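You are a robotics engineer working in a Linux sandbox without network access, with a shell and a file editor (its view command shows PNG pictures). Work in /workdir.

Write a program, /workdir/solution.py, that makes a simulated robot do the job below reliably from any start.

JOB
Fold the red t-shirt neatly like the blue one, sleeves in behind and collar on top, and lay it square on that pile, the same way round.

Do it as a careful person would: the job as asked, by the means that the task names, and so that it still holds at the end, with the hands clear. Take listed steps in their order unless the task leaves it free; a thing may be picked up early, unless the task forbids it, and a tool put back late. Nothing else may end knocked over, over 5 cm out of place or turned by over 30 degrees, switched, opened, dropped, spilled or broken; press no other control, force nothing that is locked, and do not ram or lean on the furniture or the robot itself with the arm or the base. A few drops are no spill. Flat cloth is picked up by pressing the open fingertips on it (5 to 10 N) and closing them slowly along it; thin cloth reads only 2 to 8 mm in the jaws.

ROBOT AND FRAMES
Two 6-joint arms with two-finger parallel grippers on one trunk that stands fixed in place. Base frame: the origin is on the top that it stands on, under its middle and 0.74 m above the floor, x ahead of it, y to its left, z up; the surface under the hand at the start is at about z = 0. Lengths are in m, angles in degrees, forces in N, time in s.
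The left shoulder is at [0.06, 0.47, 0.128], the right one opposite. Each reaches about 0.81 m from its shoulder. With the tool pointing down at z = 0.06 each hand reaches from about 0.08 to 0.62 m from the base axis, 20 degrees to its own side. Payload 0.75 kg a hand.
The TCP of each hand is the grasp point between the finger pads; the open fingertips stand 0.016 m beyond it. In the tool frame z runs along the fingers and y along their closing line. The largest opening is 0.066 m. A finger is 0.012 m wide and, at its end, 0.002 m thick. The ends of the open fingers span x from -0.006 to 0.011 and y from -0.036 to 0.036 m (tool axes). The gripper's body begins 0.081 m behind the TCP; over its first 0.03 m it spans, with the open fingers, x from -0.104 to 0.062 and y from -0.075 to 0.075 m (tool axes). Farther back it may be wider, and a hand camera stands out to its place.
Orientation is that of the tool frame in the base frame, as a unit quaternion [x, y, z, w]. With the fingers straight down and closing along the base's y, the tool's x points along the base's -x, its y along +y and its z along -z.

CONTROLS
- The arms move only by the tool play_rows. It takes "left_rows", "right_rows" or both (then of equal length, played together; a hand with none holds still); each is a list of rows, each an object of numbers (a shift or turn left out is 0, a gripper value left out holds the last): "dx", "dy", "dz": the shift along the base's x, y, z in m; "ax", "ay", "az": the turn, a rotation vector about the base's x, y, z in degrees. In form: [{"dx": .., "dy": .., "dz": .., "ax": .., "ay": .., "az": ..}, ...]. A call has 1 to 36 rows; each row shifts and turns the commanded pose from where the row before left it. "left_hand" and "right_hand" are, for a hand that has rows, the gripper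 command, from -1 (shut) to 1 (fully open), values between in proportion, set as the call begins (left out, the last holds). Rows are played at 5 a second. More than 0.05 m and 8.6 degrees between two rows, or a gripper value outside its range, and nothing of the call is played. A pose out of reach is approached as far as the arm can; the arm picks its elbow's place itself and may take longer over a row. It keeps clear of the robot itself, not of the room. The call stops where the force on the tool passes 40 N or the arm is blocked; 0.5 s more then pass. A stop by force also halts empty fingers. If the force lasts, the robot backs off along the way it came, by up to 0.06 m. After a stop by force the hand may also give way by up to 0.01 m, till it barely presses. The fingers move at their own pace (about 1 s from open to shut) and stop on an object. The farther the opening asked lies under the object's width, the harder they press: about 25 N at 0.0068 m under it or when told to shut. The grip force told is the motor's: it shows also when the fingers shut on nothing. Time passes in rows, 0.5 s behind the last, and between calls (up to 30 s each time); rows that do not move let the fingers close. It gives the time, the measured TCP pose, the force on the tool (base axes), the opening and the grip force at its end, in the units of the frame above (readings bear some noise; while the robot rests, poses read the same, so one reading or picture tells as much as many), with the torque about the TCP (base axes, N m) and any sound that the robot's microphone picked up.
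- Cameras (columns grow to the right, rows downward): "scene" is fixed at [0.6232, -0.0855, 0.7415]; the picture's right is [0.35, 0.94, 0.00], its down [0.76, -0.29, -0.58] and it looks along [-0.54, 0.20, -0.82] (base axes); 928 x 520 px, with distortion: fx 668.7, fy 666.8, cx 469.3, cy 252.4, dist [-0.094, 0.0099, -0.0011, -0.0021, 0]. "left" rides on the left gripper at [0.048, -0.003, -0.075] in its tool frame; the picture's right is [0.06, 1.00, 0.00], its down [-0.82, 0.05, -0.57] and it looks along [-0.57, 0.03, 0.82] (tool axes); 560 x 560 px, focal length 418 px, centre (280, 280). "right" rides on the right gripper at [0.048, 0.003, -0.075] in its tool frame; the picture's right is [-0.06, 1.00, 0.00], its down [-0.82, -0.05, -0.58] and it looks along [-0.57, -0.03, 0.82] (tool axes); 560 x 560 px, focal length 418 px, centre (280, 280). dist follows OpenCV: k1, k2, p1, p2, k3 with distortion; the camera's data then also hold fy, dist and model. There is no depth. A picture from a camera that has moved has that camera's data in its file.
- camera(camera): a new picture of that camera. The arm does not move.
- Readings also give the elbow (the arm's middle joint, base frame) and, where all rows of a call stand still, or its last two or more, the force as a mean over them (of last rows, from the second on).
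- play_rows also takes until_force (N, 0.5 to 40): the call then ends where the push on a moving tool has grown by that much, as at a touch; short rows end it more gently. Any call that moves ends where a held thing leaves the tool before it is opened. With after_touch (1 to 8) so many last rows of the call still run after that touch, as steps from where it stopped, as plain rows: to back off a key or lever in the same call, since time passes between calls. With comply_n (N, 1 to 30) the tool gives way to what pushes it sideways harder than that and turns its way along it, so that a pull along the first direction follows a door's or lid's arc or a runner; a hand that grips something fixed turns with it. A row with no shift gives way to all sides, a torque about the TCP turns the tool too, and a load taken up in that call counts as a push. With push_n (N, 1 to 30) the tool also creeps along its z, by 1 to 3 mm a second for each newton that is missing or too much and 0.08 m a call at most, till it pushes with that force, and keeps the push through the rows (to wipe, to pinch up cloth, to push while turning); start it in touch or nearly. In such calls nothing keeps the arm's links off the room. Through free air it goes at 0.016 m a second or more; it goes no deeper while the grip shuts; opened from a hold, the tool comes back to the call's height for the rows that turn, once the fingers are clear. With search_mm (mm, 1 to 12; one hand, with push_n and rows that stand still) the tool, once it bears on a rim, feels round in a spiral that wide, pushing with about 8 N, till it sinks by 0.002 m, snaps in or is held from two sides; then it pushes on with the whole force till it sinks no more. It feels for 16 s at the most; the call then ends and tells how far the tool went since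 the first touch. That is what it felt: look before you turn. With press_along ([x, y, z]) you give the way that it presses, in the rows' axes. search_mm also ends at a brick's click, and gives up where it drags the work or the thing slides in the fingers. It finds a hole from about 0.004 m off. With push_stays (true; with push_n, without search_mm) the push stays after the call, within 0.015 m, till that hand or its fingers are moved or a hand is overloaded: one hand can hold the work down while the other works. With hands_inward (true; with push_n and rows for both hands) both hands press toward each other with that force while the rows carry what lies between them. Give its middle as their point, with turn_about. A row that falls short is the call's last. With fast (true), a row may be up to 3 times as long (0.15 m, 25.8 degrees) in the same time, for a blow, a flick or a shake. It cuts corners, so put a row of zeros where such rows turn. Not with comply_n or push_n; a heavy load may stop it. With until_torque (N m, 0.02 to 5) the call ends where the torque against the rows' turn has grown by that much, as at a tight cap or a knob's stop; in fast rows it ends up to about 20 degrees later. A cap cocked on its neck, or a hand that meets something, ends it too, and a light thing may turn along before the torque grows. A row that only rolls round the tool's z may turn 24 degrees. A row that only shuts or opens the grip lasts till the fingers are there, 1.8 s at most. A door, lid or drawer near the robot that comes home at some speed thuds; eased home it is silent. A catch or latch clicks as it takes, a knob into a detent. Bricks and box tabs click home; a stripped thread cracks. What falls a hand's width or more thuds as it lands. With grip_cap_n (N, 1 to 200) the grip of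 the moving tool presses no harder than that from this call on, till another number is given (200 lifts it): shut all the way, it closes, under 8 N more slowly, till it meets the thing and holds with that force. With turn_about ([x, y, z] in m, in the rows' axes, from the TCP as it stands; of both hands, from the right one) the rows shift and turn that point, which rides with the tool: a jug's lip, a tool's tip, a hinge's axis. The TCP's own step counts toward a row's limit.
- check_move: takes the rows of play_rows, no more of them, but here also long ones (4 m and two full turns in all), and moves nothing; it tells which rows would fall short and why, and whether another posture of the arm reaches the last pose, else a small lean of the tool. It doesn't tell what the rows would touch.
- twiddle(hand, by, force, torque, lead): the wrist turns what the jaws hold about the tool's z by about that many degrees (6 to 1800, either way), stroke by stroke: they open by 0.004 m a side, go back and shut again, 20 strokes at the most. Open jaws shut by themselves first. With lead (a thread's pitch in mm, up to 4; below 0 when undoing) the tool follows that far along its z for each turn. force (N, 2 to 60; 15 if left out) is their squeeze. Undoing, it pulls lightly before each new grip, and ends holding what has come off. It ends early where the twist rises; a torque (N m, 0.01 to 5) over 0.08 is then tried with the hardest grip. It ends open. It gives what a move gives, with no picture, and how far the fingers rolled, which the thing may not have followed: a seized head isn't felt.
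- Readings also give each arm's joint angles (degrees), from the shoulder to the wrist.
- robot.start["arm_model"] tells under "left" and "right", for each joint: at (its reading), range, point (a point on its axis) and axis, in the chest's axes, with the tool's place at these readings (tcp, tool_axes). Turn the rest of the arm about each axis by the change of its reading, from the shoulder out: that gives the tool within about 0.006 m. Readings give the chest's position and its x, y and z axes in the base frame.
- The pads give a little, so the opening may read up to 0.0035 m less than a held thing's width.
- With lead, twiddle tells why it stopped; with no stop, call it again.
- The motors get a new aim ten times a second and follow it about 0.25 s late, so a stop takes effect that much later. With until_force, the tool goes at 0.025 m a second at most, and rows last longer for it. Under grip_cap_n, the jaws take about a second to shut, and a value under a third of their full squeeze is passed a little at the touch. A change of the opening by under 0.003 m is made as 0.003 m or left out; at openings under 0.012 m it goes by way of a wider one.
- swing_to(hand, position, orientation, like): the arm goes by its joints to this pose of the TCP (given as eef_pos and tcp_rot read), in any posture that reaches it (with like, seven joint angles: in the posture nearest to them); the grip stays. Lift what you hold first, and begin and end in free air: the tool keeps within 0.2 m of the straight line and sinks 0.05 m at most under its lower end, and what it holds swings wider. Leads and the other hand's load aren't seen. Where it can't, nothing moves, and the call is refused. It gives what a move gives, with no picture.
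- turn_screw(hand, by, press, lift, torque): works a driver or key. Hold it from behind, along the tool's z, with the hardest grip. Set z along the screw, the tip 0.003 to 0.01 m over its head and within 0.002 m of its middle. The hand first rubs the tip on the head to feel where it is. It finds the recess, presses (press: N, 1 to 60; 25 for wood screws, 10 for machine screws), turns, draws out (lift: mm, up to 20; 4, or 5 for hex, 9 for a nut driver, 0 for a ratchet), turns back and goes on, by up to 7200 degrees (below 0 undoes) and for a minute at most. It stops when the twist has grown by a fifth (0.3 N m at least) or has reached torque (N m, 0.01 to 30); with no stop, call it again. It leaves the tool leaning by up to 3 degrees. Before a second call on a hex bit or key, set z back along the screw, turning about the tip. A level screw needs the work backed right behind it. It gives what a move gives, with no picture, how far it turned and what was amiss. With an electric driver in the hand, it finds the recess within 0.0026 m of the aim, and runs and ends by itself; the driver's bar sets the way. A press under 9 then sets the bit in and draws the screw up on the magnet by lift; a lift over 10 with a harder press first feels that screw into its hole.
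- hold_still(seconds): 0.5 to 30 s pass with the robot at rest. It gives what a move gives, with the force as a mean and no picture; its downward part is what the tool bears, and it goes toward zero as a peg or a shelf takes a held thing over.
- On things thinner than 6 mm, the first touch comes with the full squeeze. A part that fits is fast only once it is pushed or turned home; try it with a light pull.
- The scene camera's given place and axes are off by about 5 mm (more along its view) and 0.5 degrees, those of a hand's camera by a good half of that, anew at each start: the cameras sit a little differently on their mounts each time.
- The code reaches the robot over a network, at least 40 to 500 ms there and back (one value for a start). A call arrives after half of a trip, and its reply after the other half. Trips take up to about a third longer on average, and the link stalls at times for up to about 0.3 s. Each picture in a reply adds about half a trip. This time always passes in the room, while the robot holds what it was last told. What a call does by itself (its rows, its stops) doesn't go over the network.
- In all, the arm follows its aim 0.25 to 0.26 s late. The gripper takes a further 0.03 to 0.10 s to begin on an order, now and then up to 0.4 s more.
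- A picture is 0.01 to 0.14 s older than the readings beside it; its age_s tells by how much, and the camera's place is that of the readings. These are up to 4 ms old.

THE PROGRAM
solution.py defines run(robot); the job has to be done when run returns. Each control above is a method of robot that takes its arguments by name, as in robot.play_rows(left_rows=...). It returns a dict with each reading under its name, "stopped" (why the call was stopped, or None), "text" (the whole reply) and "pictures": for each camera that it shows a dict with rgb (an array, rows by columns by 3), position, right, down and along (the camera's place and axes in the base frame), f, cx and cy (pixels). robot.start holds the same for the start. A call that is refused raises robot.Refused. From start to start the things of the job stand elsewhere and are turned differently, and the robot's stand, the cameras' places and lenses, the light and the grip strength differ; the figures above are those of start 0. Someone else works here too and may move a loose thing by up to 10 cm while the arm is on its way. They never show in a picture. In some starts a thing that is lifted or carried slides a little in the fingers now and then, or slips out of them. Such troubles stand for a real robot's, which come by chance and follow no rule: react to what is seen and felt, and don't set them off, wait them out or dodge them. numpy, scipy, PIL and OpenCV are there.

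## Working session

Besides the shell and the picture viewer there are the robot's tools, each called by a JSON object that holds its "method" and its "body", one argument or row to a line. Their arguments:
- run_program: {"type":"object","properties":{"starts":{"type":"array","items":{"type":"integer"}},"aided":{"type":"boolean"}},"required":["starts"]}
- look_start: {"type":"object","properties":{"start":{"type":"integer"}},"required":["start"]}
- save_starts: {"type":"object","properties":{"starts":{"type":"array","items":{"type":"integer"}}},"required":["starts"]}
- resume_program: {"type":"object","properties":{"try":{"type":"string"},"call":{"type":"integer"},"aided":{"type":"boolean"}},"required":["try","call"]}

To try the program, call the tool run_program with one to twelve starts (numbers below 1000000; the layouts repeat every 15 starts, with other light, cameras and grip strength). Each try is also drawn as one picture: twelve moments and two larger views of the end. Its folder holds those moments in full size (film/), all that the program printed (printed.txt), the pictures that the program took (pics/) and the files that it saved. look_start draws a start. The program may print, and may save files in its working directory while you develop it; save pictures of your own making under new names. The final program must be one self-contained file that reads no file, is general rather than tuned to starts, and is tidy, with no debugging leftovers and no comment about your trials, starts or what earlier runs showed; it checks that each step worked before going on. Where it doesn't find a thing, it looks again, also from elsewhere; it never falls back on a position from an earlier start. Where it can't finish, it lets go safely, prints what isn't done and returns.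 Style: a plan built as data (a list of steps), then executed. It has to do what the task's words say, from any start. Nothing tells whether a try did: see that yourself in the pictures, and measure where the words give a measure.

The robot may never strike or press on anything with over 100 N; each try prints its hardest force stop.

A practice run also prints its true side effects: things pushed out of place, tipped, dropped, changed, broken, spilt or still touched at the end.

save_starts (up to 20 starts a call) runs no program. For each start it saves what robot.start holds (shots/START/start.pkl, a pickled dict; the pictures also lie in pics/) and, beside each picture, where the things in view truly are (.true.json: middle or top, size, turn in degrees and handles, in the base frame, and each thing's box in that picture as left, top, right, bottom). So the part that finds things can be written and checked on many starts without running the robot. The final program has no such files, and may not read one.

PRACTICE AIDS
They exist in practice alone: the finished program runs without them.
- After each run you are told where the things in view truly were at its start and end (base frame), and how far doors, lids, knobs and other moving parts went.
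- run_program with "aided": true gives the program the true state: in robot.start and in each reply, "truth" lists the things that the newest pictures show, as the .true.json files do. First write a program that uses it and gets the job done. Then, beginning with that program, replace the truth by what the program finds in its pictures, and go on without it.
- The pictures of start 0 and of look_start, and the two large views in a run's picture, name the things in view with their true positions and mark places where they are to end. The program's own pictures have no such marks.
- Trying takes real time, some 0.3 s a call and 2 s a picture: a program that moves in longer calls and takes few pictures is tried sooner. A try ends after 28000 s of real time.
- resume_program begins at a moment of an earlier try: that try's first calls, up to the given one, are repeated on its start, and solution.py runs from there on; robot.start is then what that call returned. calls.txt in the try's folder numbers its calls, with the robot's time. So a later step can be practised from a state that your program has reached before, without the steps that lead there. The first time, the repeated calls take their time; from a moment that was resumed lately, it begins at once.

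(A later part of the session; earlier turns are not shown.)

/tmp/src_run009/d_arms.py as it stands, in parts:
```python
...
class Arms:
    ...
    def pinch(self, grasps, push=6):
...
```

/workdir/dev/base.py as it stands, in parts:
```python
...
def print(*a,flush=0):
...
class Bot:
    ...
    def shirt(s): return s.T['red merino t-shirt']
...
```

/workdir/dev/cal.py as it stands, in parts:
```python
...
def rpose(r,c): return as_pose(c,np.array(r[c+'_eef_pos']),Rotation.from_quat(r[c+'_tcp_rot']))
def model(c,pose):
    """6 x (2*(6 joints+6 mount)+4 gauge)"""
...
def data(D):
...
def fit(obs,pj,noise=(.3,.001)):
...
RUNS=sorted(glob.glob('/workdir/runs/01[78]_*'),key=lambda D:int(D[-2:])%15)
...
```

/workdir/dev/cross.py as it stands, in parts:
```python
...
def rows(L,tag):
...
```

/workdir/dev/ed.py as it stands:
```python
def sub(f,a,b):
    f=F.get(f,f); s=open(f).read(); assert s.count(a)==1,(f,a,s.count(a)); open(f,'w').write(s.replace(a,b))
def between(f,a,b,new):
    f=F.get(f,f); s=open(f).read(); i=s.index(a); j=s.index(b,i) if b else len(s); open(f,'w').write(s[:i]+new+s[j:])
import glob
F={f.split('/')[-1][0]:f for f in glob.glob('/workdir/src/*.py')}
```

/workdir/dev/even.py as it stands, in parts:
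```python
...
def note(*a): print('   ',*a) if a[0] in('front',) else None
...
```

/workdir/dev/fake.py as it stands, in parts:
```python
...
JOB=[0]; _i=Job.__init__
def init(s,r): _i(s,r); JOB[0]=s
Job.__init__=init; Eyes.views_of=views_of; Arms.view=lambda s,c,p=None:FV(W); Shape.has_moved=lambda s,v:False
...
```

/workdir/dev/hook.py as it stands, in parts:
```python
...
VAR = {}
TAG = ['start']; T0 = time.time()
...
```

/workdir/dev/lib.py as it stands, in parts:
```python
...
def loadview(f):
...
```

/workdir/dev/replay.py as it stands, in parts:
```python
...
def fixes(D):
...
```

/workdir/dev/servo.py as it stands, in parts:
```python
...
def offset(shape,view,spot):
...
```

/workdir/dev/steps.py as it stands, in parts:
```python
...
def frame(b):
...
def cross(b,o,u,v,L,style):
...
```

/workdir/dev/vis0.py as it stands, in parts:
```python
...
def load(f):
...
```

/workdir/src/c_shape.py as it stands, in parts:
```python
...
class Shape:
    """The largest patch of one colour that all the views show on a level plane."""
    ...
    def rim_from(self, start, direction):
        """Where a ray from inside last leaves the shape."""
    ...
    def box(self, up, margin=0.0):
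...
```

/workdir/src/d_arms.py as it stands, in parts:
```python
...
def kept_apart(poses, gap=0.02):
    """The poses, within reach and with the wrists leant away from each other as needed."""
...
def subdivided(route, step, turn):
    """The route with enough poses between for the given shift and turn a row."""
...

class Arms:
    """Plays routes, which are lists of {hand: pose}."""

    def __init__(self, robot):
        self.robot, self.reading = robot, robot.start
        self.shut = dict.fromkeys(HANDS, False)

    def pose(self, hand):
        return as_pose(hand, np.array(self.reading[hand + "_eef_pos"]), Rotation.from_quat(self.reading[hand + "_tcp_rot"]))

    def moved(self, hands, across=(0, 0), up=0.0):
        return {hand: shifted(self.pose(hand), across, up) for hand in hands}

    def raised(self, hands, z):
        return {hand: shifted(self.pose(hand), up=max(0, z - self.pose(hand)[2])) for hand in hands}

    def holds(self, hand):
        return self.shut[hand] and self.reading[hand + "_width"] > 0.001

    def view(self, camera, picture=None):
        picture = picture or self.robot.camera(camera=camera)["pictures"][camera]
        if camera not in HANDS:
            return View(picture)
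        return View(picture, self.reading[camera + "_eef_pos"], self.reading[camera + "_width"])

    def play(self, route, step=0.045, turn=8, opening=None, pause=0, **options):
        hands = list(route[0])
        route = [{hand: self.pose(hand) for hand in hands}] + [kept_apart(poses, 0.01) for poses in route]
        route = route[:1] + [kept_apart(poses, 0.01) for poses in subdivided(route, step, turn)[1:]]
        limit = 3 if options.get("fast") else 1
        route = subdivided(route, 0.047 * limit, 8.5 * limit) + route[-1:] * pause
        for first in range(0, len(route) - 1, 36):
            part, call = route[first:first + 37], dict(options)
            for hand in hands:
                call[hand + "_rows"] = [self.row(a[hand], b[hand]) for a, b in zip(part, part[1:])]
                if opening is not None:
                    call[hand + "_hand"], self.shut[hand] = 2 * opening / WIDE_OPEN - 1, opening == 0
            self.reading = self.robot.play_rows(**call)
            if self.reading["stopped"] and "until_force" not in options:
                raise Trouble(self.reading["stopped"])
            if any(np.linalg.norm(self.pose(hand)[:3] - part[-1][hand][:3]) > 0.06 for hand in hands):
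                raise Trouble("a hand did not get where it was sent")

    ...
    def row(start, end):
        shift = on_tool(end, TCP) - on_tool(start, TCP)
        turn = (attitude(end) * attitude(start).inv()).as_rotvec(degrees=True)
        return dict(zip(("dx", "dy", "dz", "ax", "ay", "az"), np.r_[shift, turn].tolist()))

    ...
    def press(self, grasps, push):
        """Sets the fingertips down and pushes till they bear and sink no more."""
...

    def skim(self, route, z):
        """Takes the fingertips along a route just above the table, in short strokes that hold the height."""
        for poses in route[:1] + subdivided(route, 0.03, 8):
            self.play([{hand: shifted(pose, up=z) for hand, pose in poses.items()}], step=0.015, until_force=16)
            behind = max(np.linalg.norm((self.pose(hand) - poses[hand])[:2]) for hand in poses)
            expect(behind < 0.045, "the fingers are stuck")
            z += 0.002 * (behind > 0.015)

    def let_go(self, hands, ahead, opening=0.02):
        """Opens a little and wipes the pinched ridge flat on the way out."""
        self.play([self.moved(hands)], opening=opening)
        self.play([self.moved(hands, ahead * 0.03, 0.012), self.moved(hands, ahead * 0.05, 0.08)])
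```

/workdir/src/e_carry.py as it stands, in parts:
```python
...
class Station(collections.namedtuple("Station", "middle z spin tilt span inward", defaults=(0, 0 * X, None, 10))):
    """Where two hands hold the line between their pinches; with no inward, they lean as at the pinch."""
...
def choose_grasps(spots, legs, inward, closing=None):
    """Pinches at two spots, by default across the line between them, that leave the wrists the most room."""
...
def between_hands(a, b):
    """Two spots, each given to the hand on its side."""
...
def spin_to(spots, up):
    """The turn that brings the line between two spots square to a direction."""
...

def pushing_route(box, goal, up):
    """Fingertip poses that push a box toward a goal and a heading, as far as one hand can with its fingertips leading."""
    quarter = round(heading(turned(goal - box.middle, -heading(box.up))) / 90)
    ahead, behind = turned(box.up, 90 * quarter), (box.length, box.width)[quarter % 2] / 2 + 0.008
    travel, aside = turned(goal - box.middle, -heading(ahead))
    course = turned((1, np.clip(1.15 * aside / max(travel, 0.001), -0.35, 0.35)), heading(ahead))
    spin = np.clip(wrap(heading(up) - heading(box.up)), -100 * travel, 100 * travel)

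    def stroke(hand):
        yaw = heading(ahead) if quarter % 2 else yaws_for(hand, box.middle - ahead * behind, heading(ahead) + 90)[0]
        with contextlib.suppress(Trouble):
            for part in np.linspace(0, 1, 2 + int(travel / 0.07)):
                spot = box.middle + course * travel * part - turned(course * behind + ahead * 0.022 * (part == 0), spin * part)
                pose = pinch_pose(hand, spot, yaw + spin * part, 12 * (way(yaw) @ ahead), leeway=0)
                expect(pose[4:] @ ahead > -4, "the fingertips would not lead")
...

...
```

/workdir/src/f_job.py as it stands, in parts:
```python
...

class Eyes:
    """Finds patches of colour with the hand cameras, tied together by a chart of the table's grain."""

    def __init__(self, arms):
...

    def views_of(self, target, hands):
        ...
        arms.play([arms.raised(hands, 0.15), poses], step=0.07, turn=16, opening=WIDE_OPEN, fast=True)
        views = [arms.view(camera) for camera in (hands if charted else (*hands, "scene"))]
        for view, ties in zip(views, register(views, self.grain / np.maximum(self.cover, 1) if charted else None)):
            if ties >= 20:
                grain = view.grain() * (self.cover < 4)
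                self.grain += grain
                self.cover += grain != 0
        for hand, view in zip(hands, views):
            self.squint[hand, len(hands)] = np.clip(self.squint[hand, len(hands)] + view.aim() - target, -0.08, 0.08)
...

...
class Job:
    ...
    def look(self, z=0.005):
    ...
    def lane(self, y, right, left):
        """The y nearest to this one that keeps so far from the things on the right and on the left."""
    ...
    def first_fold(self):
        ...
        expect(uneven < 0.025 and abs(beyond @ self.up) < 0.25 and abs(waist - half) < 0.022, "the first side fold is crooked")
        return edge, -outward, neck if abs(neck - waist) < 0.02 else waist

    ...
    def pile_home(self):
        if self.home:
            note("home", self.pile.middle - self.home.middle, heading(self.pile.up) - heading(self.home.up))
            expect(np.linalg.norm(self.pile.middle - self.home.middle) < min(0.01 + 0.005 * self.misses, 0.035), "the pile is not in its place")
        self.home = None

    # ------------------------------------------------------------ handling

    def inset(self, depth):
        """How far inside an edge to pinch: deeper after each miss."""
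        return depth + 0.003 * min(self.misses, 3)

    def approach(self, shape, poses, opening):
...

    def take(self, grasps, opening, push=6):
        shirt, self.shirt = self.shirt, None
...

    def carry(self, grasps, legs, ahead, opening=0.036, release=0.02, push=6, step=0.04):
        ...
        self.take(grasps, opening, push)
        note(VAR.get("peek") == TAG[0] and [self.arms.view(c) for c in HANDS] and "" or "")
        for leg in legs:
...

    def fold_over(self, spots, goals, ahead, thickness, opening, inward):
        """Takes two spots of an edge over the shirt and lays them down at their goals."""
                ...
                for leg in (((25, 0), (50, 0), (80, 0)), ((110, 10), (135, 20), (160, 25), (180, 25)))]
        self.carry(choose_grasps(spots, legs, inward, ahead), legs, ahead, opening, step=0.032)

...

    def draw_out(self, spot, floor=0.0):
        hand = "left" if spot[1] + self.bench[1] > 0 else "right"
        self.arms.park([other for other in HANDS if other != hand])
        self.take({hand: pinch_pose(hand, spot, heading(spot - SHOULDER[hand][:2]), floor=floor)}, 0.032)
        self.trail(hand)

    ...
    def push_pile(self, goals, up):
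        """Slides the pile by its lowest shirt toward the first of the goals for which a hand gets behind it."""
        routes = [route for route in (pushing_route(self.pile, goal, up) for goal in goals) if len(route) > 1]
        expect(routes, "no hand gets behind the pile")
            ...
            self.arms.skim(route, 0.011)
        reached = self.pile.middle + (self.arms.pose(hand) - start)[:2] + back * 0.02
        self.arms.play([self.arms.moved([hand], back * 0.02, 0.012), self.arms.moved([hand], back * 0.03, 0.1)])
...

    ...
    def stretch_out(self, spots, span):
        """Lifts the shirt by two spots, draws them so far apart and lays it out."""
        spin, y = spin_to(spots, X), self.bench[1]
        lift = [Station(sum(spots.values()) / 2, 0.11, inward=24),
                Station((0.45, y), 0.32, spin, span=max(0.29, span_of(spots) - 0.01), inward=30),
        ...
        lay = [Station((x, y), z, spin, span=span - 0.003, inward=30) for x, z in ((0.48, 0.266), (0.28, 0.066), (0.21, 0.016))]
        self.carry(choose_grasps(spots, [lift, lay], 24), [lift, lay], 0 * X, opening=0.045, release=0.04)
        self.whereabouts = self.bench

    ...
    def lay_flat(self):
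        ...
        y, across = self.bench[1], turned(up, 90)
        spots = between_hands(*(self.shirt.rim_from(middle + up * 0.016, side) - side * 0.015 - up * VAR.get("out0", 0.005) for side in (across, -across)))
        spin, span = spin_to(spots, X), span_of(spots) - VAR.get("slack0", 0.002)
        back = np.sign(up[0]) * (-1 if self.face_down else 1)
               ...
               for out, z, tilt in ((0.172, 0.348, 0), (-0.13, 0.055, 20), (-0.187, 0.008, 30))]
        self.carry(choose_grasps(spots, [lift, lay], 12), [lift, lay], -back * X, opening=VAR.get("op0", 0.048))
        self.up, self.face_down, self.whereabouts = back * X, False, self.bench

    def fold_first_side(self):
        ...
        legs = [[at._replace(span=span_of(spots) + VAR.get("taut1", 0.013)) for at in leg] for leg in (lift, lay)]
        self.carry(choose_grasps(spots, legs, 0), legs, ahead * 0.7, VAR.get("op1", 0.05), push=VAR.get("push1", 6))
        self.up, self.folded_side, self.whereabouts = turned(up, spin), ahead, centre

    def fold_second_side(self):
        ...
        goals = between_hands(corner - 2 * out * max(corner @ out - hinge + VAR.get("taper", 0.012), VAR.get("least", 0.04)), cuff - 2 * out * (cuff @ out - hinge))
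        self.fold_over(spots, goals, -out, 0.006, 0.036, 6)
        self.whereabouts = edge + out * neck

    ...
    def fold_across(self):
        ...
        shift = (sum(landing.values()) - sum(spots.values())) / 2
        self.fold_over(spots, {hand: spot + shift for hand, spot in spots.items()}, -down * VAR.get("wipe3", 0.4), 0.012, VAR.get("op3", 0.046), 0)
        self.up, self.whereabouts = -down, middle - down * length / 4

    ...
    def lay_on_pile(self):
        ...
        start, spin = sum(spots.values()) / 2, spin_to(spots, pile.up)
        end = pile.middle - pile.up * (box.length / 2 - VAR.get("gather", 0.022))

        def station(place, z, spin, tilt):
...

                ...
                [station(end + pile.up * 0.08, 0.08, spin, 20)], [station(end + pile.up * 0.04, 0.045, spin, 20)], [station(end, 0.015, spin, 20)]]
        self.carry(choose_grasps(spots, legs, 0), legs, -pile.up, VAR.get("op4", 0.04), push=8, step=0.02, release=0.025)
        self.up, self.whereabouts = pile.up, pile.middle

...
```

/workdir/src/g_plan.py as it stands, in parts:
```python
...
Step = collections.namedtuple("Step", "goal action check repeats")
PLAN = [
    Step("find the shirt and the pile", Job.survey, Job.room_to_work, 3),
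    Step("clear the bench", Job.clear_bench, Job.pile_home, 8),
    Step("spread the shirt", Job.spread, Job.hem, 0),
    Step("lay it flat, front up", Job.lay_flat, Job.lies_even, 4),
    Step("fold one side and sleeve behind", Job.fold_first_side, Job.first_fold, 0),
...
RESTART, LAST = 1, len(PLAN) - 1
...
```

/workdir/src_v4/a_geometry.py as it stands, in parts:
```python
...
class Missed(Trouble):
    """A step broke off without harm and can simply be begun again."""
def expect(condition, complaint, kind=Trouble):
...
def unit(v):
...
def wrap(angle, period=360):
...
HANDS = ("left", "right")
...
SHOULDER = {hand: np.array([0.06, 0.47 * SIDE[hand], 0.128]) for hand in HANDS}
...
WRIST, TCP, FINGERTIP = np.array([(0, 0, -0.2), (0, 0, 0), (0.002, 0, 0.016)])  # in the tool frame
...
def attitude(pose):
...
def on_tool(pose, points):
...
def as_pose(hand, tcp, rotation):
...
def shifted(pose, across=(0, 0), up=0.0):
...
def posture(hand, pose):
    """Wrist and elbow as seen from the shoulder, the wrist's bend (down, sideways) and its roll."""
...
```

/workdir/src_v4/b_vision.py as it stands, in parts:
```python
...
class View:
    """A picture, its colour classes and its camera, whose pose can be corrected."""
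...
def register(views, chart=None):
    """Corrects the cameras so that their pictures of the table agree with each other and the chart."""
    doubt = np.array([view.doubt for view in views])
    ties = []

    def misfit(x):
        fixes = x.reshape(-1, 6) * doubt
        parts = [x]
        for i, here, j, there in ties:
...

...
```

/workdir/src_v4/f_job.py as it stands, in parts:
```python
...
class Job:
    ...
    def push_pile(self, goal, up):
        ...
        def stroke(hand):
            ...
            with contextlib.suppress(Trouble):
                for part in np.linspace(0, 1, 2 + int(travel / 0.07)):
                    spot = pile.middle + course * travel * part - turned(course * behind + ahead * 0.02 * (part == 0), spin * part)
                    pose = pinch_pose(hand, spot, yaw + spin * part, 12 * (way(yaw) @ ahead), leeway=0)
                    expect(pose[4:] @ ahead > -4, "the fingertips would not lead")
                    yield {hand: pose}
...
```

```bash
cd /workdir/dev; cat > cal2.py <<'E'
from cal import *
np.set_printoptions(precision=1)
old=pickle.load(open('/tmp/servo.pk','rb')); A=[];B=[];P=[];E=[];T=[]
for D in RUNS:
    G=[g for g in fixes(D) if len(g)>=2]; o=[]; obs=data(D); xa=fit(obs,[1,.5,.5,3,2,3],(.15,.0007))[0]
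    for tag,z in (('layflat',.005),('foldfirstside',.005),('foldsecondside',.005),('foldacross',.01),('layonpile',.015)):
        o.append('|')
        for f in sorted(glob.glob(f'{D}/shot_*_near{tag}.pkl'))[:2]:
            n=int(f.split('shot_')[1][:3]); g=[g for g in G if g[0][0]<n][-1]; V=[]
            for _,ff,fix in g[:2]: v=loadview(ff); v.fix=fix; V.append(v)
            v=loadview(f); p=rpose(v.last,v.cam); x=fit([q for q in obs if q[0]<n],[1,.5,.5,3,2,3],(.15,.0007))[0]
            v.fix=model(v.cam,p)@x
            s,c=offset(Shape(V,'red',z),v,p[:2]); A.append(s); B.append(old[D[-2:],tag,v.cam])
            def tip(x):
                y=x.copy(); y[6:12]=y[18:24]=0; q=shifted(p,up=-.06); e=model(v.cam,q)@y; return e[3:]+np.cross(e[:3],q[:3]-on_tool(q,TCP)),np.degrees(e[:3])
            P.append(tip(xa)[0]); E.append(tip(x)[0]-tip(xa)[0]); T.append(tip(xa)[1])
            o.append('%3d,%3d'%tuple(np.round(1000*s))+(' (%3d,%3d t%2d)'%(*np.round(1000*P[-1][:2]),round(T[-1][1])) if tag=='layflat' else ''))
    print(D[-2:],*o)
rms=lambda a:np.sqrt((np.array(a)**2).reshape(24,5,2,-1).mean((0,2)))
print('old',1000*rms(B).T,'new',1000*rms(A).T,'tip error',1000*rms(P).T,'online-all',1000*rms(E).T,'tilt',rms(T).T,sep='\n')
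E
python3 cal2.py
```

```text
15 |   0,  6 (  1, -4 t-1)   0,  0 ( -2, -2 t-1) |  -2,  6   2,  0 |   0,  8  -2,  2 |   2,  4   0,  0 |   2,  0  -4, -2
30 |   2, -2 (  2, -3 t-1)  -4,  0 ( -1,  0 t-1) |   0,  2   0, -2 |   0,  0  -4,  6 |   0,  2  -4,  0 |   2,  4  -2,  2
31 |   4,  2 (  0,  7 t 3)   2, -2 ( -1,  0 t 2) |   0,  4   2,  2 |   2,  4   0,  2 |   0,  2   0,  0 |   4,  2   0, -6
16 |   4,  0 (  1,  1 t 3)  -2,  0 ( -3, -5 t 2) |   2,  4   0, -2 |   4,  0  -2,  2 |   2, -2  -2,  0 |   4,  8   0,-10
32 |  -8,  6 ( -5, -2 t 1)  -4, -4 ( -3,  1 t-2) | -10, -4   2, -4 | -10,  4  -4,  2 | -10,  4  -2, -6 |  -8, 10  -2,  2
17 |  -2,  2 ( -5,  3 t 1)  -2,  0 ( -1,  3 t-2) |  -2,  0   0, -6 |  -2,  2  -4,  2 |  -2,  2  -2, -6 |  -4, 10   0,  0
18 |  -2,  0 ( -2,  3 t 0)   0, -4 ( -3,  2 t 0) |  -4,  2   0, -2 |  -2,  0   0,  2 |  -4,  2   0, -6 |   0, 10   4, -4
33 |  -2,  0 (  2,  3 t 0)   0,  2 (  5, -1 t 0) |  -2,  0  -2, -2 |  -4,  0  -2,  6 |  -4,  2  -2,  0 |  -2,  4  -2,  2
19 |   2, -6 (  0,  2 t 2)  -2,  2 ( -1,  3 t-2) |   4,  0   2, -6 |   0, -4  -4,  4 |   0, -6   0, -8 |   2,  2   0, -6
35 |   2, -4 (  0, -3 t 2)   2,  2 ( -3,  0 t 0) |   4,  2   0,  0 |   2, -2   0,  6 |   0, -2  -2,  4 |   4, -6   2,  4
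36 |   4, -4 ( -2,  2 t 1)   2,  0 ( -7,  6 t-2) |   2,  2  -2,  4 |   0, -4   0,  0 |   2, -4  -2,  0 |   4,  8   0,  0
21 |  -2,  2 (  1,  3 t 1)  -4,  0 (  0,  6 t-2) |   0,  2  -4,  2 |  -4, -2  -4,  2 |  -2,  6  -8,  2 |  -2,  0  -4, -4
22 |  -4,  6 ( -1, -2 t-2)   0,  0 (  5,  5 t-1) |  -6,  0   2, -6 |  -4,  0   0,  0 |  -4,  6   0,  0 |  -6, -2   2,  0
37 |   0, -2 ( -1, -4 t-2)   2, -4 (  1,  1 t 0) |   0,  0   2, -2 |   0, -2   2,  0 |  -2,  2   2, -6 |  -2,  2   2, -8
23 |   0,  0 ( -1,  6 t-1)  -2, -6 ( -1,  2 t 1) |  -2,  2   2, -4 |   0,  4  -2,  0 |  -2,  0   0, -2 |   0,  4   2, -4
39 |   2,  0 ( -1,  0 t 2)  -2,  0 ( -2, -2 t 0) |   0,  2   0,  0 |   0,  4  -4,  4 |   0,  2  -2,  0 |   0,  4  -2,  0
25 |   2,  0 ( -2,  8 t 5)   4, -2 ( -3, -1 t 1) |  -4,  2   4,  2 |   0,  2   4,  0 |  -2,  6   2,  0 |   2,  6   0,-10
40 |   2, -6 (  3,  7 t 5)  -6,  0 ( -2, -2 t 2) |   4,  0  -2,  0 |   0, -6  -8,  6 |   0, -6  -8,  0 |   4,  8  -4, -2
41 |   2,  2 (  5, -4 t-3)  -4,  2 (  0,  1 t-3) |   2,  2   0,  0 |   2, -2  -4,  4 |   2,  6  -4,  6 |   2,  4  -6,  0
56 |   6,  0 (  6, -4 t-3) -10, -2 (  0,  1 t-3) |   4,  2  -4,  0 |   4, -4 -10,  0 |   6,  6  -8, -4 |   4,  0  -8,  0
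26 |  10,  2 (  6, -6 t-3)  -6, -2 (  2, -4 t-2) |   6,  0  -2,  2 |   8,  0  -8,  0 |   8,  0  -6, -2 |   6,  8  -4, -2
27 |   8, -2 (  2, -3 t-2)  -2, -2 ( -1,  1 t 0) |   2,  2  -2,  0 |   6,  0  -2,  2 |   4,  0  -2,  0 |   6,  2  -2, -8
43 |   2,  4 (  3,  1 t 2)   0, -8 (  1, -3 t-1) |   2,  4   4, -4 |   2,  4  -2, -4 |   6,  6   2, -8 |   8,  8  -2, -4
29 |  -4,  4 ( -1, -2 t 0)   2, -4 (  6,  2 t 0) |  -4,  2   4, -4 |  -6,  2   4, -4 |  -4,  2   6, -2 |  -2,  4   6, -2
old
[[4.1 5.  4.3 3.9 4.5]
 [6.7 6.4 7.3 8.3 5.7]]
new
[[3.8 3.1 3.9 3.8 3.7]
 [3.1 2.8 3.3 3.9 5.2]]
tip error
[[2.9 3.8 2.8 4.  3.9]
 [3.5 5.5 3.8 4.2 3.2]
 [2.7 3.  2.3 2.8 3.7]]
online-all
[[1.1 1.6 1.2 1.  0.1]
 [1.4 1.3 1.3 1.  0.1]
 [2.  1.9 1.8 1.1 0.1]]
tilt
[[1.8 1.8 1.9 1.3 1.6]
 [1.8 2.  1.8 2.  2. ]
 [2.9 2.8 2.9 3.4 2.9]]
```

```bash
cd /workdir/dev; cat > cal3.py <<'E'
from cal import *
from cross import rows
np.set_printoptions(precision=2)
for pj in ([1,.5,.5,3,2,3],[1,1,1,3,3,3],[1,.2,.2,3,2,3]):
  Z1=[];W=[];H=[];Q=[]
  for D in RUNS:
    obs=data(D); x=fit(obs,pj,(.15,.0007))[0]; x[6:12]=x[18:24]=0; L=open(D+'/log.txt').read().split('\n')
    def tip(h,r):
        q=np.r_[r[0],r[1]]; e=model(h,q)@x; return e[3:]+np.cross(e[:3],q[:3]-on_tool(q,TCP)),e[:3],q
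    for tag in ('layflat','foldfirstside','layonpile'):
        R=[r for r in rows(L,tag) if len(r)==2]; k=[i for i,r in enumerate(R) if r['l'][2]<12][0]; k2=[i for i,r in enumerate(R) if i>k and r['l'][2]>12][0]-1
        E={h:tip(h,R[k-1][h[0]]) for h in HANDS}; E2={h:tip(h,R[k2][h[0]]) for h in HANDS}
        if tag!='layonpile':
            for h in HANDS: Z1.append((R[k][h[0]][0][2],-E[h][0][2]))
        if tag=='foldfirstside':
            m=re.search(r'waist ([\d.]+) neck ([\d.]+)','\n'.join(L)); b=float(re.search(r'room \(.*\) \[\s*\S+\s+([-\d.]+)','\n'.join(L)).group(1))
            hem=min(HANDS,key=lambda h:E[h][2][0]); s=np.sign(E[hem][2][1]-b) if D[-2:]!='35' else 1
            if D[-2:] not in('26','41','56'):
              for h in HANDS: W.append((float(m.group(1 if h==hem else 2)),s*E[h][0][1]))
        if tag=='layonpile':
            m=re.search(r'laid \[([^\]]*)\] (\S+)','\n'.join(L)); d={h:E2[h][0]-E[h][0] for h in HANDS}
            H.append((float(m.group(2))/1000,-np.degrees((d['left'][0]-d['right'][0])/.13)/1000))
            Q.append((float(m.group(1).split()[1]),(d['left'][1]+d['right'][1])/2))
  for n,A in (('touch z',Z1),('fold line',W),('laid heading',H),('laid y',Q)):
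    A=1000*np.array(A); print(pj,n,'sd',A.std(0),'corr %.2f'%np.corrcoef(A.T)[0,1],'left over %.2f'%(A[:,0]-A[:,1]).std(),'mean',A.mean(0))
print(np.array(H).T*1000)
E
python3 cal3.py
```

```text
[1, 0.5, 0.5, 3, 2, 3] touch z sd [2.19 2.83] corr 0.73 left over 1.93 mean [ 3.21 -0.08]
[1, 0.5, 0.5, 3, 2, 3] fold line sd [6.62 5.03] corr 0.22 left over 7.41 mean [83.4   0.38]
[1, 0.5, 0.5, 3, 2, 3] laid heading sd [4.64 4.4 ] corr 0.91 left over 1.96 mean [-1.07 -0.46]
[1, 0.5, 0.5, 3, 2, 3] laid y sd [5.14 2.37] corr -0.20 left over 6.08 mean [-0.25  0.6 ]
[1, 1, 1, 3, 3, 3] touch z sd [2.19 2.88] corr 0.72 left over 1.99 mean [ 3.21 -0.06]
[1, 1, 1, 3, 3, 3] fold line sd [6.62 5.02] corr 0.21 left over 7.42 mean [83.4   0.37]
[1, 1, 1, 3, 3, 3] laid heading sd [4.64 4.42] corr 0.91 left over 1.96 mean [-1.07 -0.45]
[1, 1, 1, 3, 3, 3] laid y sd [5.14 2.38] corr -0.21 left over 6.12 mean [-0.25  0.56]
[1, 0.2, 0.2, 3, 2, 3] touch z sd [2.19 2.56] corr 0.76 left over 1.69 mean [ 3.21 -0.14]
[1, 0.2, 0.2, 3, 2, 3] fold line sd [6.62 5.06] corr 0.22 left over 7.38 mean [83.4   0.34]
[1, 0.2, 0.2, 3, 2, 3] laid heading sd [4.64 4.38] corr 0.91 left over 1.96 mean [-1.07 -0.5 ]
[1, 0.2, 0.2, 3, 2, 3] laid y sd [5.14 2.31] corr -0.17 left over 5.99 mean [-0.25  0.68]
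[[ 4.03  6.96 -2.5  -2.22  0.57 -0.84 -1.25 -6.43 -0.27 -4.05 -4.01 -6.42 -2.43 -2.69 -1.9   1.08 -6.93 -5.13 10.95  6.09  3.64  1.14 -7.42 -5.65]
 [ 5.83  5.25 -1.05 -2.61 -0.69 -1.34 -1.48 -2.15  0.05 -1.1  -6.26 -5.39 -4.9  -3.62 -1.02  3.36 -5.65 -4.97  7.73  7.37  7.03  2.62 -3.38 -5.6 ]]
```

```bash
cd /workdir; cp -r src src_v5; python3 - <<'E'
exec(open('dev/ed.py').read())
sub('d','''class Arms:
    """Plays routes, which are lists of {hand: pose}."""

    def __init__(self, robot):
        self.robot, self.reading = robot, robot.start
        self.shut = dict.fromkeys(HANDS, False)

    def pose(self, hand):
        return as_pose(hand, np.array(self.reading[hand + "_eef_pos"]), Rotation.from_quat(self.reading[hand + "_tcp_rot"]))
''','''class Calibration:
    """How far the hands truly are from where they are read, learnt from the corrections of their cameras.

    The unknowns are, for each arm, six joint offsets and the turn and shift of the camera on
    its mount, and then the shift, turn and scale of the chart against the base frame.
    """

    ARM_DOUBT = np.r_[np.radians([1, 0.2, 0.2, 3, 2, 3, 0.2, 0.2, 0.2]), [0.002] * 3]
    CHART_DOUBT = 0.005, 0.005, 0.01, 0.005
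    NOISE = np.repeat([np.radians(0.15), 0.0007], 3)

    def __init__(self):
        self.weights = np.diag(np.r_[self.ARM_DOUBT, self.ARM_DOUBT, self.CHART_DOUBT] ** -2)
        self.evidence, self.values = np.zeros((2, len(self.weights)))

    @staticmethod
    def effects(hand, pose, on_camera):
        """How each unknown turns the hand or its camera about the TCP, and shifts it."""
        (wrist, elbow, _, _), tool, tcp, up = posture(hand, pose), attitude(pose).as_matrix(), on_tool(pose, TCP), np.eye(3)[2]
        level, forearm = unit(np.cross(up, wrist)), unit(wrist - elbow)
        axes = np.array([up, level, level, forearm, unit(np.cross(forearm, tool[:, 2])), tool[:, 2]])
        levers = tcp - SHOULDER[hand] - [0 * up, 0 * up, elbow, wrist, wrist, wrist]
        arm = np.c_[np.c_[axes, np.cross(axes, levers)].T, np.kron(np.eye(2), tool) * on_camera]
        chart = np.c_[np.eye(6)[:, 3:5], np.r_[up, np.cross(up, tcp)], np.r_[0 * up, tcp]]
        return np.hstack([arm * (hand == other) for other in HANDS] + [chart])

    def learn(self, hand, pose, fix):
        rows = self.effects(hand, pose, True) / self.NOISE[:, None]
        self.weights += rows.T @ rows
        self.evidence += rows.T @ (fix / self.NOISE)
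        self.values = np.linalg.solve(self.weights, self.evidence)
        note("cal", np.degrees(self.values[:6]).round(1), np.degrees(self.values[12:18]).round(1), "res", (rows @ self.values - fix / self.NOISE).round(1))

    def error(self, hand, pose, on_camera=False):
        return self.effects(hand, pose, on_camera) @ self.values

    def true_pose(self, hand, read):
        turn, shift = self.error(hand, read).reshape(2, 3)
        pose = as_pose(hand, on_tool(read, TCP) + shift, Rotation.from_rotvec(turn) * attitude(read))
        return np.r_[pose[:3], read[3] + wrap(pose[3] - read[3]), pose[4:]]

    def as_read(self, hand, pose):
        read = pose
        for _ in range(6):
            read = read + pose - self.true_pose(hand, read)
        return read


class Arms:
    """Plays routes, which are lists of {hand: pose}."""

    def __init__(self, robot):
        self.robot, self.reading = robot, robot.start
        self.shut = dict.fromkeys(HANDS, False)
        self.calibration = Calibration()

    def read(self, hand):
        return as_pose(hand, np.array(self.reading[hand + "_eef_pos"]), Rotation.from_quat(self.reading[hand + "_tcp_rot"]))

    def pose(self, hand):
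        return self.calibration.true_pose(hand, self.read(hand))
''')
sub('d','''        return View(picture, self.reading[camera + "_eef_pos"], self.reading[camera + "_width"])
''','''        view = View(picture, self.reading[camera + "_eef_pos"], self.reading[camera + "_width"])
        view.fix = self.calibration.error(camera, self.read(camera), on_camera=True)
        return view
''')
sub('d','''        route = [{hand: self.pose(hand) for hand in hands}] + [kept_apart(poses, 0.01) for poses in route]
''','''        route = [{hand: self.calibration.as_read(hand, pose) for hand, pose in kept_apart(poses, 0.01).items()} for poses in route]
        route = [{hand: self.read(hand) for hand in hands}] + route
''')
sub('d','np.linalg.norm(self.pose(hand)[:3] - part[-1][hand][:3])','np.linalg.norm(self.read(hand)[:3] - part[-1][hand][:3])')
sub('d','np.r_[shift, turn].tolist()','np.r_[shift.round(6), turn.round(3)].tolist()')
sub('d','''    def holds(self, hand):
        return self.shut[hand] and self.reading[hand + "_width"] > 0.001
''','''    def holds(self, hand, thickness=0.001):
        return self.shut[hand] and self.reading[hand + "_width"] > thickness
''')
between('d','    def skim(','    def let_go(','''    def pinch(self, grasps, push):
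        self.press(grasps, push)
        self.play([self.moved(grasps)], opening=0)

    def skim(self, route, z):
        """Takes one hand's fingertips along a route just above the table, in strokes that hold the height."""
        hand, = route[0]
        strokes = route[:1] + subdivided(route[:2], 0.03, 8) + subdivided(route[1:-1:VAR.get("every", 2)] + route[-1:], VAR.get("stroke", 0.08), 15)[1:]
        for count, poses in enumerate(strokes):
            self.play([{hand: shifted(poses[hand], up=z)}], step=0.012, **({} if count > 3 and VAR.get("quick") and self.pose(hand)[2] > 0.007 else dict(until_force=16)))
            behind, above = np.linalg.norm((self.pose(hand) - poses[hand])[:2]), self.pose(hand)[2] - z
            expect(behind < 0.09, "the fingers are stuck")
            expect(above < 0.003 or self.reading[hand + "_force"][2] < 8, "the fingers bear on something")
            z += 0.002 * (behind > 0.015 and above < 0)

''')
sub('b','''    ties = []

    def misfit(x):
        fixes = x.reshape(-1, 6) * doubt
        parts = [x]''','''    expected = (np.array([view.fix for view in views]) / doubt).ravel()
    ties = []

    def misfit(x):
        fixes = x.reshape(-1, 6) * doubt
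        parts = [x - expected]''')
sub('f','''        views = [arms.view(camera) for camera in (hands if charted else (*hands, "scene"))]
        for view, ties in zip(views, register(views, self.grain / np.maximum(self.cover, 1) if charted else None)):
            if ties >= 20:
                grain = view.grain() * (self.cover < 4)
                self.grain += grain
                self.cover += grain != 0
''','''        cameras = hands if charted else (*hands, "scene")
        views = [arms.view(camera) for camera in cameras]
        for camera, view, ties in zip(cameras, views, register(views, self.grain / np.maximum(self.cover, 1) if charted else None)):
            if ties >= 20:
                grain = view.grain() * (self.cover < 4)
                self.grain += grain
                self.cover += grain != 0
                if camera in HANDS:
                    arms.calibration.learn(camera, arms.read(camera), view.fix)
''')
# pushing
sub('e','def pushing_route(box, goal, up):','def pushing_route(box, goal, up, run_up):')
sub('e','int(travel / 0.07)','int(travel / 0.04)')
sub('e','ahead * 0.022 * (part == 0)','ahead * run_up * (part == 0)')
sub('e','expect(pose[4:] @ ahead > -4, "the fingertips would not lead")','expect(-4 < pose[4:] @ ahead < 25, "the fingers would not meet the box low enough")')
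sub('f','''        routes = [route for route in (pushing_route(self.pile, goal, up) for goal in goals) if len(route) > 1]''','''        run_up = 0.022 + 0.003 * self.misses
        routes = [route for route in (pushing_route(self.pile, goal, up, run_up) for goal in goals) if len(route) > 1]''')
sub('f','(self.arms.pose(hand) - start)[:2] + back * 0.02','(self.arms.pose(hand) - start)[:2] + back * run_up')
# pinching
between('f','    def take(','        note(VAR.get("peek") == TAG[0] and [self.arms.view(c) for c in HANDS]','''    def take(self, grasps, pinch):
        """Pinches the shirt; a hand that has caught too little of it pinches again, farther in."""
        arms, shirt, self.shirt = self.arms, self.shirt, None
        grasps = {hand: pose + np.r_[0, 0, 0, 0, VAR.get("cant", 2) * pinch.inward] for hand, pose in grasps.items()}
        self.approach(shirt, grasps, pinch.opening)
        arms.pinch(grasps, pinch.push)
        again = {hand: shifted(pose, 0.007 * pinch.inward) for hand, pose in grasps.items() if not arms.holds(hand, pinch.thickness)}
        if again and pinch.inward.any():
            arms.play([arms.moved(again)], opening=pinch.opening)
            arms.play([{hand: shifted(pose, up=0.035) for hand, pose in again.items()}])
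            arms.pinch(again, pinch.push)
        if not all(map(arms.holds, grasps)):
            arms.let_go(grasps, 0 * X, pinch.opening)
            raise Missed("a pinch caught no cloth")

    def carry(self, grasps, pinch, legs, ahead, release=0.02, step=0.04):
        """Pinches with both hands, takes them along the legs' stations and lets go."""
        self.take(grasps, pinch)
''')
sub('f','''

class Eyes:''','''
# How to pinch: the jaws' opening, the way into the cloth from the edge, what the jaws should hold, and the push.
Pinch = collections.namedtuple("Pinch", "opening inward thickness push", defaults=(0 * X, 0.001, 6))


class Eyes:''')
sub('f','def fold_over(self, spots, goals, ahead, thickness, opening, inward):','def fold_over(self, spots, pinch, goals, ahead, thickness, inward):')
sub('f','self.carry(choose_grasps(spots, legs, inward, ahead), legs, ahead, opening, step=0.032)','self.carry(choose_grasps(spots, legs, inward, ahead), pinch, legs, ahead, step=0.032)')
sub('f','floor=floor)}, 0.032)','floor=floor)}, Pinch(0.032))')
sub('f','[lift, lay], 24), [lift, lay], 0 * X, opening=0.045, release=0.04)','[lift, lay], 24), Pinch(0.045), [lift, lay], 0 * X, release=0.04)')
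sub('f','[lift, lay], 12), [lift, lay], -back * X, opening=VAR.get("op0", 0.048))','[lift, lay], 12), Pinch(VAR.get("op0", 0.048), up, VAR.get("thin0", 0.0023)), [lift, lay], -back * X)')
sub('f','''        spots = between_hands(*(self.shirt.rim_from(middle + up * 0.016, side) - side * 0.015 - up * VAR.get("out0", 0.005) for side in (across, -across)))
''','''        corners = (self.shirt.rim_from(middle + up * 0.016, side) - up * 0.016 - side * VAR.get("in0", 0.015) for side in (across, -across))
        spots = between_hands(*(corner + up * self.inset(VAR.get("deep0", 0.013)) for corner in corners))
''')
sub('f','legs, 0), legs, ahead * 0.7, VAR.get("op1", 0.05), push=VAR.get("push1", 6))','legs, 0), Pinch(0.05), legs, ahead * 0.7)')
sub('f','self.fold_over(spots, goals, -out, 0.006, 0.036, 6)','self.fold_over(spots, Pinch(0.036, -out), goals, -out, 0.006, 6)')
sub('f','''        self.fold_over(spots, {hand: spot + shift for hand, spot in spots.items()}, -down * VAR.get("wipe3", 0.4), 0.012, VAR.get("op3", 0.046), 0)''',
'''        goals = {hand: spot + shift for hand, spot in spots.items()}
        self.fold_over(spots, Pinch(VAR.get("op3", 0.046), -down, VAR.get("thin3", 0.0027)), goals, -down * 0.4, 0.012, 0)''')
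sub('f','legs, 0), legs, -pile.up, VAR.get("op4", 0.04), push=8, step=0.02, release=0.025)','legs, 0), Pinch(0.04, box.up, 0.0035, 8), legs, -pile.up, step=0.02, release=0.025)')
sub('f','''        end = pile.middle - pile.up * (box.length / 2 - VAR.get("gather", 0.022))
''','''        creep = VAR.get("creep", 0.02) * (self.home.middle - pile.middle)
        end = pile.middle - creep - pile.up * (box.length / 2 - VAR.get("gather", 0.027))
''')
sub('f','neck if abs(neck - waist) < 0.02 else waist','np.clip(neck, waist - 0.02, waist + 0.025)')
# spreading
sub('f','''        spin, y = spin_to(spots, X), self.bench[1]
        lift = [Station(sum''','''        spin, y = spin_to(spots, X), self.lane(self.bench[1], 0.25, 0.28)
        lift = [Station(sum''')
between('f','        if self.home:\n            places = [(0.54','    def draw_out(','''        if self.home:
            places = [(0.54, self.lane(-0.05, 0.16, 0.24), z) for z in (0.45, 0.06)]
        else:
            places = [(0.53, y + side * 0.2, 0.6), (0.22, y - side * 0.14, 0.08), (0.17, y - side * 0.19, 0.015)]
        route = [{hand: np.r_[place, here[3], 0, 0]} for place in [(*here[:2], 0.3)] + places]
        self.whereabouts = np.mean(places, axis=0)[:2]
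        self.arms.play(route[:2], step=0.04, pause=4)
        self.arms.play(route[2:], step=0.04)
        self.arms.let_go([hand], 0 * X, 0.04)

''')
E
grep -n "def spread" -A30 src/f_job.py | head -5
cat > dev/exp.py <<'E'
TABLE_OF_VARS = {'all': dict(wall=3700)}
E
python3 dev/build.py exp.py && time python3 dev/fake.py 15 18 21 26 3b 11b 6b 0b 2>&1 | cut -c1-250
```

```text
343:    def spread(self):
344-        """Stretches the shirt between the sleeve ends that stick out, or else works toward them tip by tip."""
345-        shirt = self.look(0.008)
346-        self.up, self.face_down = -X, True
347-        rim = shirt.outline
start 15
start 18
start 21
start 26
start 3b
start 11b
start 6b
start 0b
real	0m35.698s
user	0m35.520s
sys	0m0.194s
```

```bash
cd /workdir; cat > dev/exp.py <<'E'
TABLE_OF_VARS = {'all': dict(wall=3700), 41: dict(deep0=.02, op0=.056, quick=1), 18: dict(quick=1), 24: dict(quick=1), 28: dict(quick=1), 21: dict(quick=1),
    29: dict(deep3=.024, op3=.052, land=.038), 15: dict(deep0=.02, op0=.056), 17: dict(heap=1), 19: dict(heap=1)}
def heap(self):
    if VAR.pop('heap', 0):
        self.home = self.pile; self.draw_out(self.look().middle); self.home = None; self.lies = "anyhow"
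PLAN.insert(1, Step("heap", heap, lambda job: 0, 0)); RESTART += 1; LAST += 1
E
cd dev; python3 - <<'E'
from cal import *
np.set_printoptions(precision=2)
V={}
for D in RUNS:
    C=Calibration()
    for n,h,p,fix in data(D):
        if h!='scene': C.learn(h,p,fix)
    V[int(D[-2:])%15]=C.values
    if D[-2:] in('26','29','22'):
        p=np.array([.44,-.1,0,90,0,20.]); t=time.time(); r=C.as_read('right',p); print(D[-2:],np.degrees(C.values[12:18]),1000*C.values[24:],(r-p)*[1e3,1e3,1e3,1,1,1],abs(C.true_pose('right',r)-p).max(),time.time()-t)
pickle.dump(V,open('/workdir/dev/calvals.pk','wb'))
E
cd ..; sed -i 's/^def init(s,r): _i(s,r); JOB\[0\]=s/def init(s,r): _i(s,r); JOB[0]=s; s.arms.calibration.values=pickle.load(open("\/workdir\/dev\/calvals.pk","rb"))[st%15]/' dev/fake.py
```

```text
22 [-0.71 -0.24 -0.08  3.17 -2.35  2.52] [ 0.96  0.25 -8.2  -7.03] [-5.14 -5.82 -5.99  5.68 -1.53 -3.57] 1.142125893226752e-07 0.002767801284790039
26 [ 0.38  0.1   0.06 -3.16  1.07 -4.2 ] [ 0.09 -0.62 10.42  0.18] [ 1.45  3.05  4.98 -7.15  0.32  2.75] 3.620978006324549e-08 0.002698183059692383
29 [-1.78 -0.24 -0.22  5.39 -2.02 -3.86] [-0.88 -2.64 -6.08 -3.86] [-7.33 -2.19 -7.86  1.32 -0.31 -5.07] 2.4095173463332456e-06 0.0026564598083496094
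```

{"method": "save_starts", "body": {
  "starts": [41]
}}

```text
shots/41: start.pkl, pics/000_scene.true.json, pics/000_right.true.json, pics/000_left.true.json
```

```bash
cd /workdir; ls; ls src dev; wc -l src/*; cat dev/exp.py; cat dev/build.py
```

```text
dev
pics
runs
shots
solution.py
src
src_v1
src_v2
src_v3
src_v4
src_v5
start0
dev:
base.py
base0.py
build.py
cal.py
cal2.py
cal3.py
calvals.pk
col.py
cross.py
ed.py
even.py
exp.py
exp2.py
fake.py
hook.py
land.py
lib.py
mont.py
near.py
pinches.py
push.py
pw.py
pw2.py
raw.py
replay.py
res.py
servo.py
shove.py
steps.py
strips.py
sum.py
t1.py
t2.py
t3.py
t4.py
t5.py
t6.py
top.py
vis0.py

src:
a_geometry.py
b_vision.py
c_shape.py
d_arms.py
e_carry.py
f_job.py
g_plan.py
  141 src/a_geometry.py
  177 src/b_vision.py
   92 src/c_shape.py
  206 src/d_arms.py
   81 src/e_carry.py
  487 src/f_job.py
   64 src/g_plan.py
 1248 total
TABLE_OF_VARS = {'all': dict(wall=3700), 41: dict(deep0=.02, op0=.056, quick=1), 18: dict(quick=1), 24: dict(quick=1), 28: dict(quick=1), 21: dict(quick=1),
    29: dict(deep3=.024, op3=.052, land=.038), 15: dict(deep0=.02, op0=.056), 17: dict(heap=1), 19: dict(heap=1)}
def heap(self):
    if VAR.pop('heap', 0):
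        self.home = self.pile; self.draw_out(self.look().middle); self.home = None; self.lies = "anyhow"
PLAN.insert(1, Step("heap", heap, lambda job: 0, 0)); RESTART += 1; LAST += 1
import glob,sys,pickle,re,numpy as np
parts=[open(f).read() for f in sorted(glob.glob('/workdir/src/*.py'))]
if len(sys.argv)>1:
    K={tuple(float(x) for x in np.round(pickle.load(open(f,'rb'))['left_eef_pos'],4)):int(f.split('/')[-2]) for f in glob.glob('/workdir/shots/*/start.pkl')}
    parts+=[open('/workdir/dev/hook.py').read(),'KEYS='+repr(K)+'\n']+[open('/workdir/dev/'+f).read() for f in sys.argv[1:]]
s='\n\n'.join(parts)
if len(sys.argv)==1:
    s=re.sub(r'(?m)^ *note\(.*\n','',s); s=re.sub(r'VAR\.get\("\w+", ([^()]*)\)',r'\1',s); assert 'VAR' not in s and 'note(' not in s
compile(s,'s','exec'); open('/workdir/solution.py','w').write(s)
```

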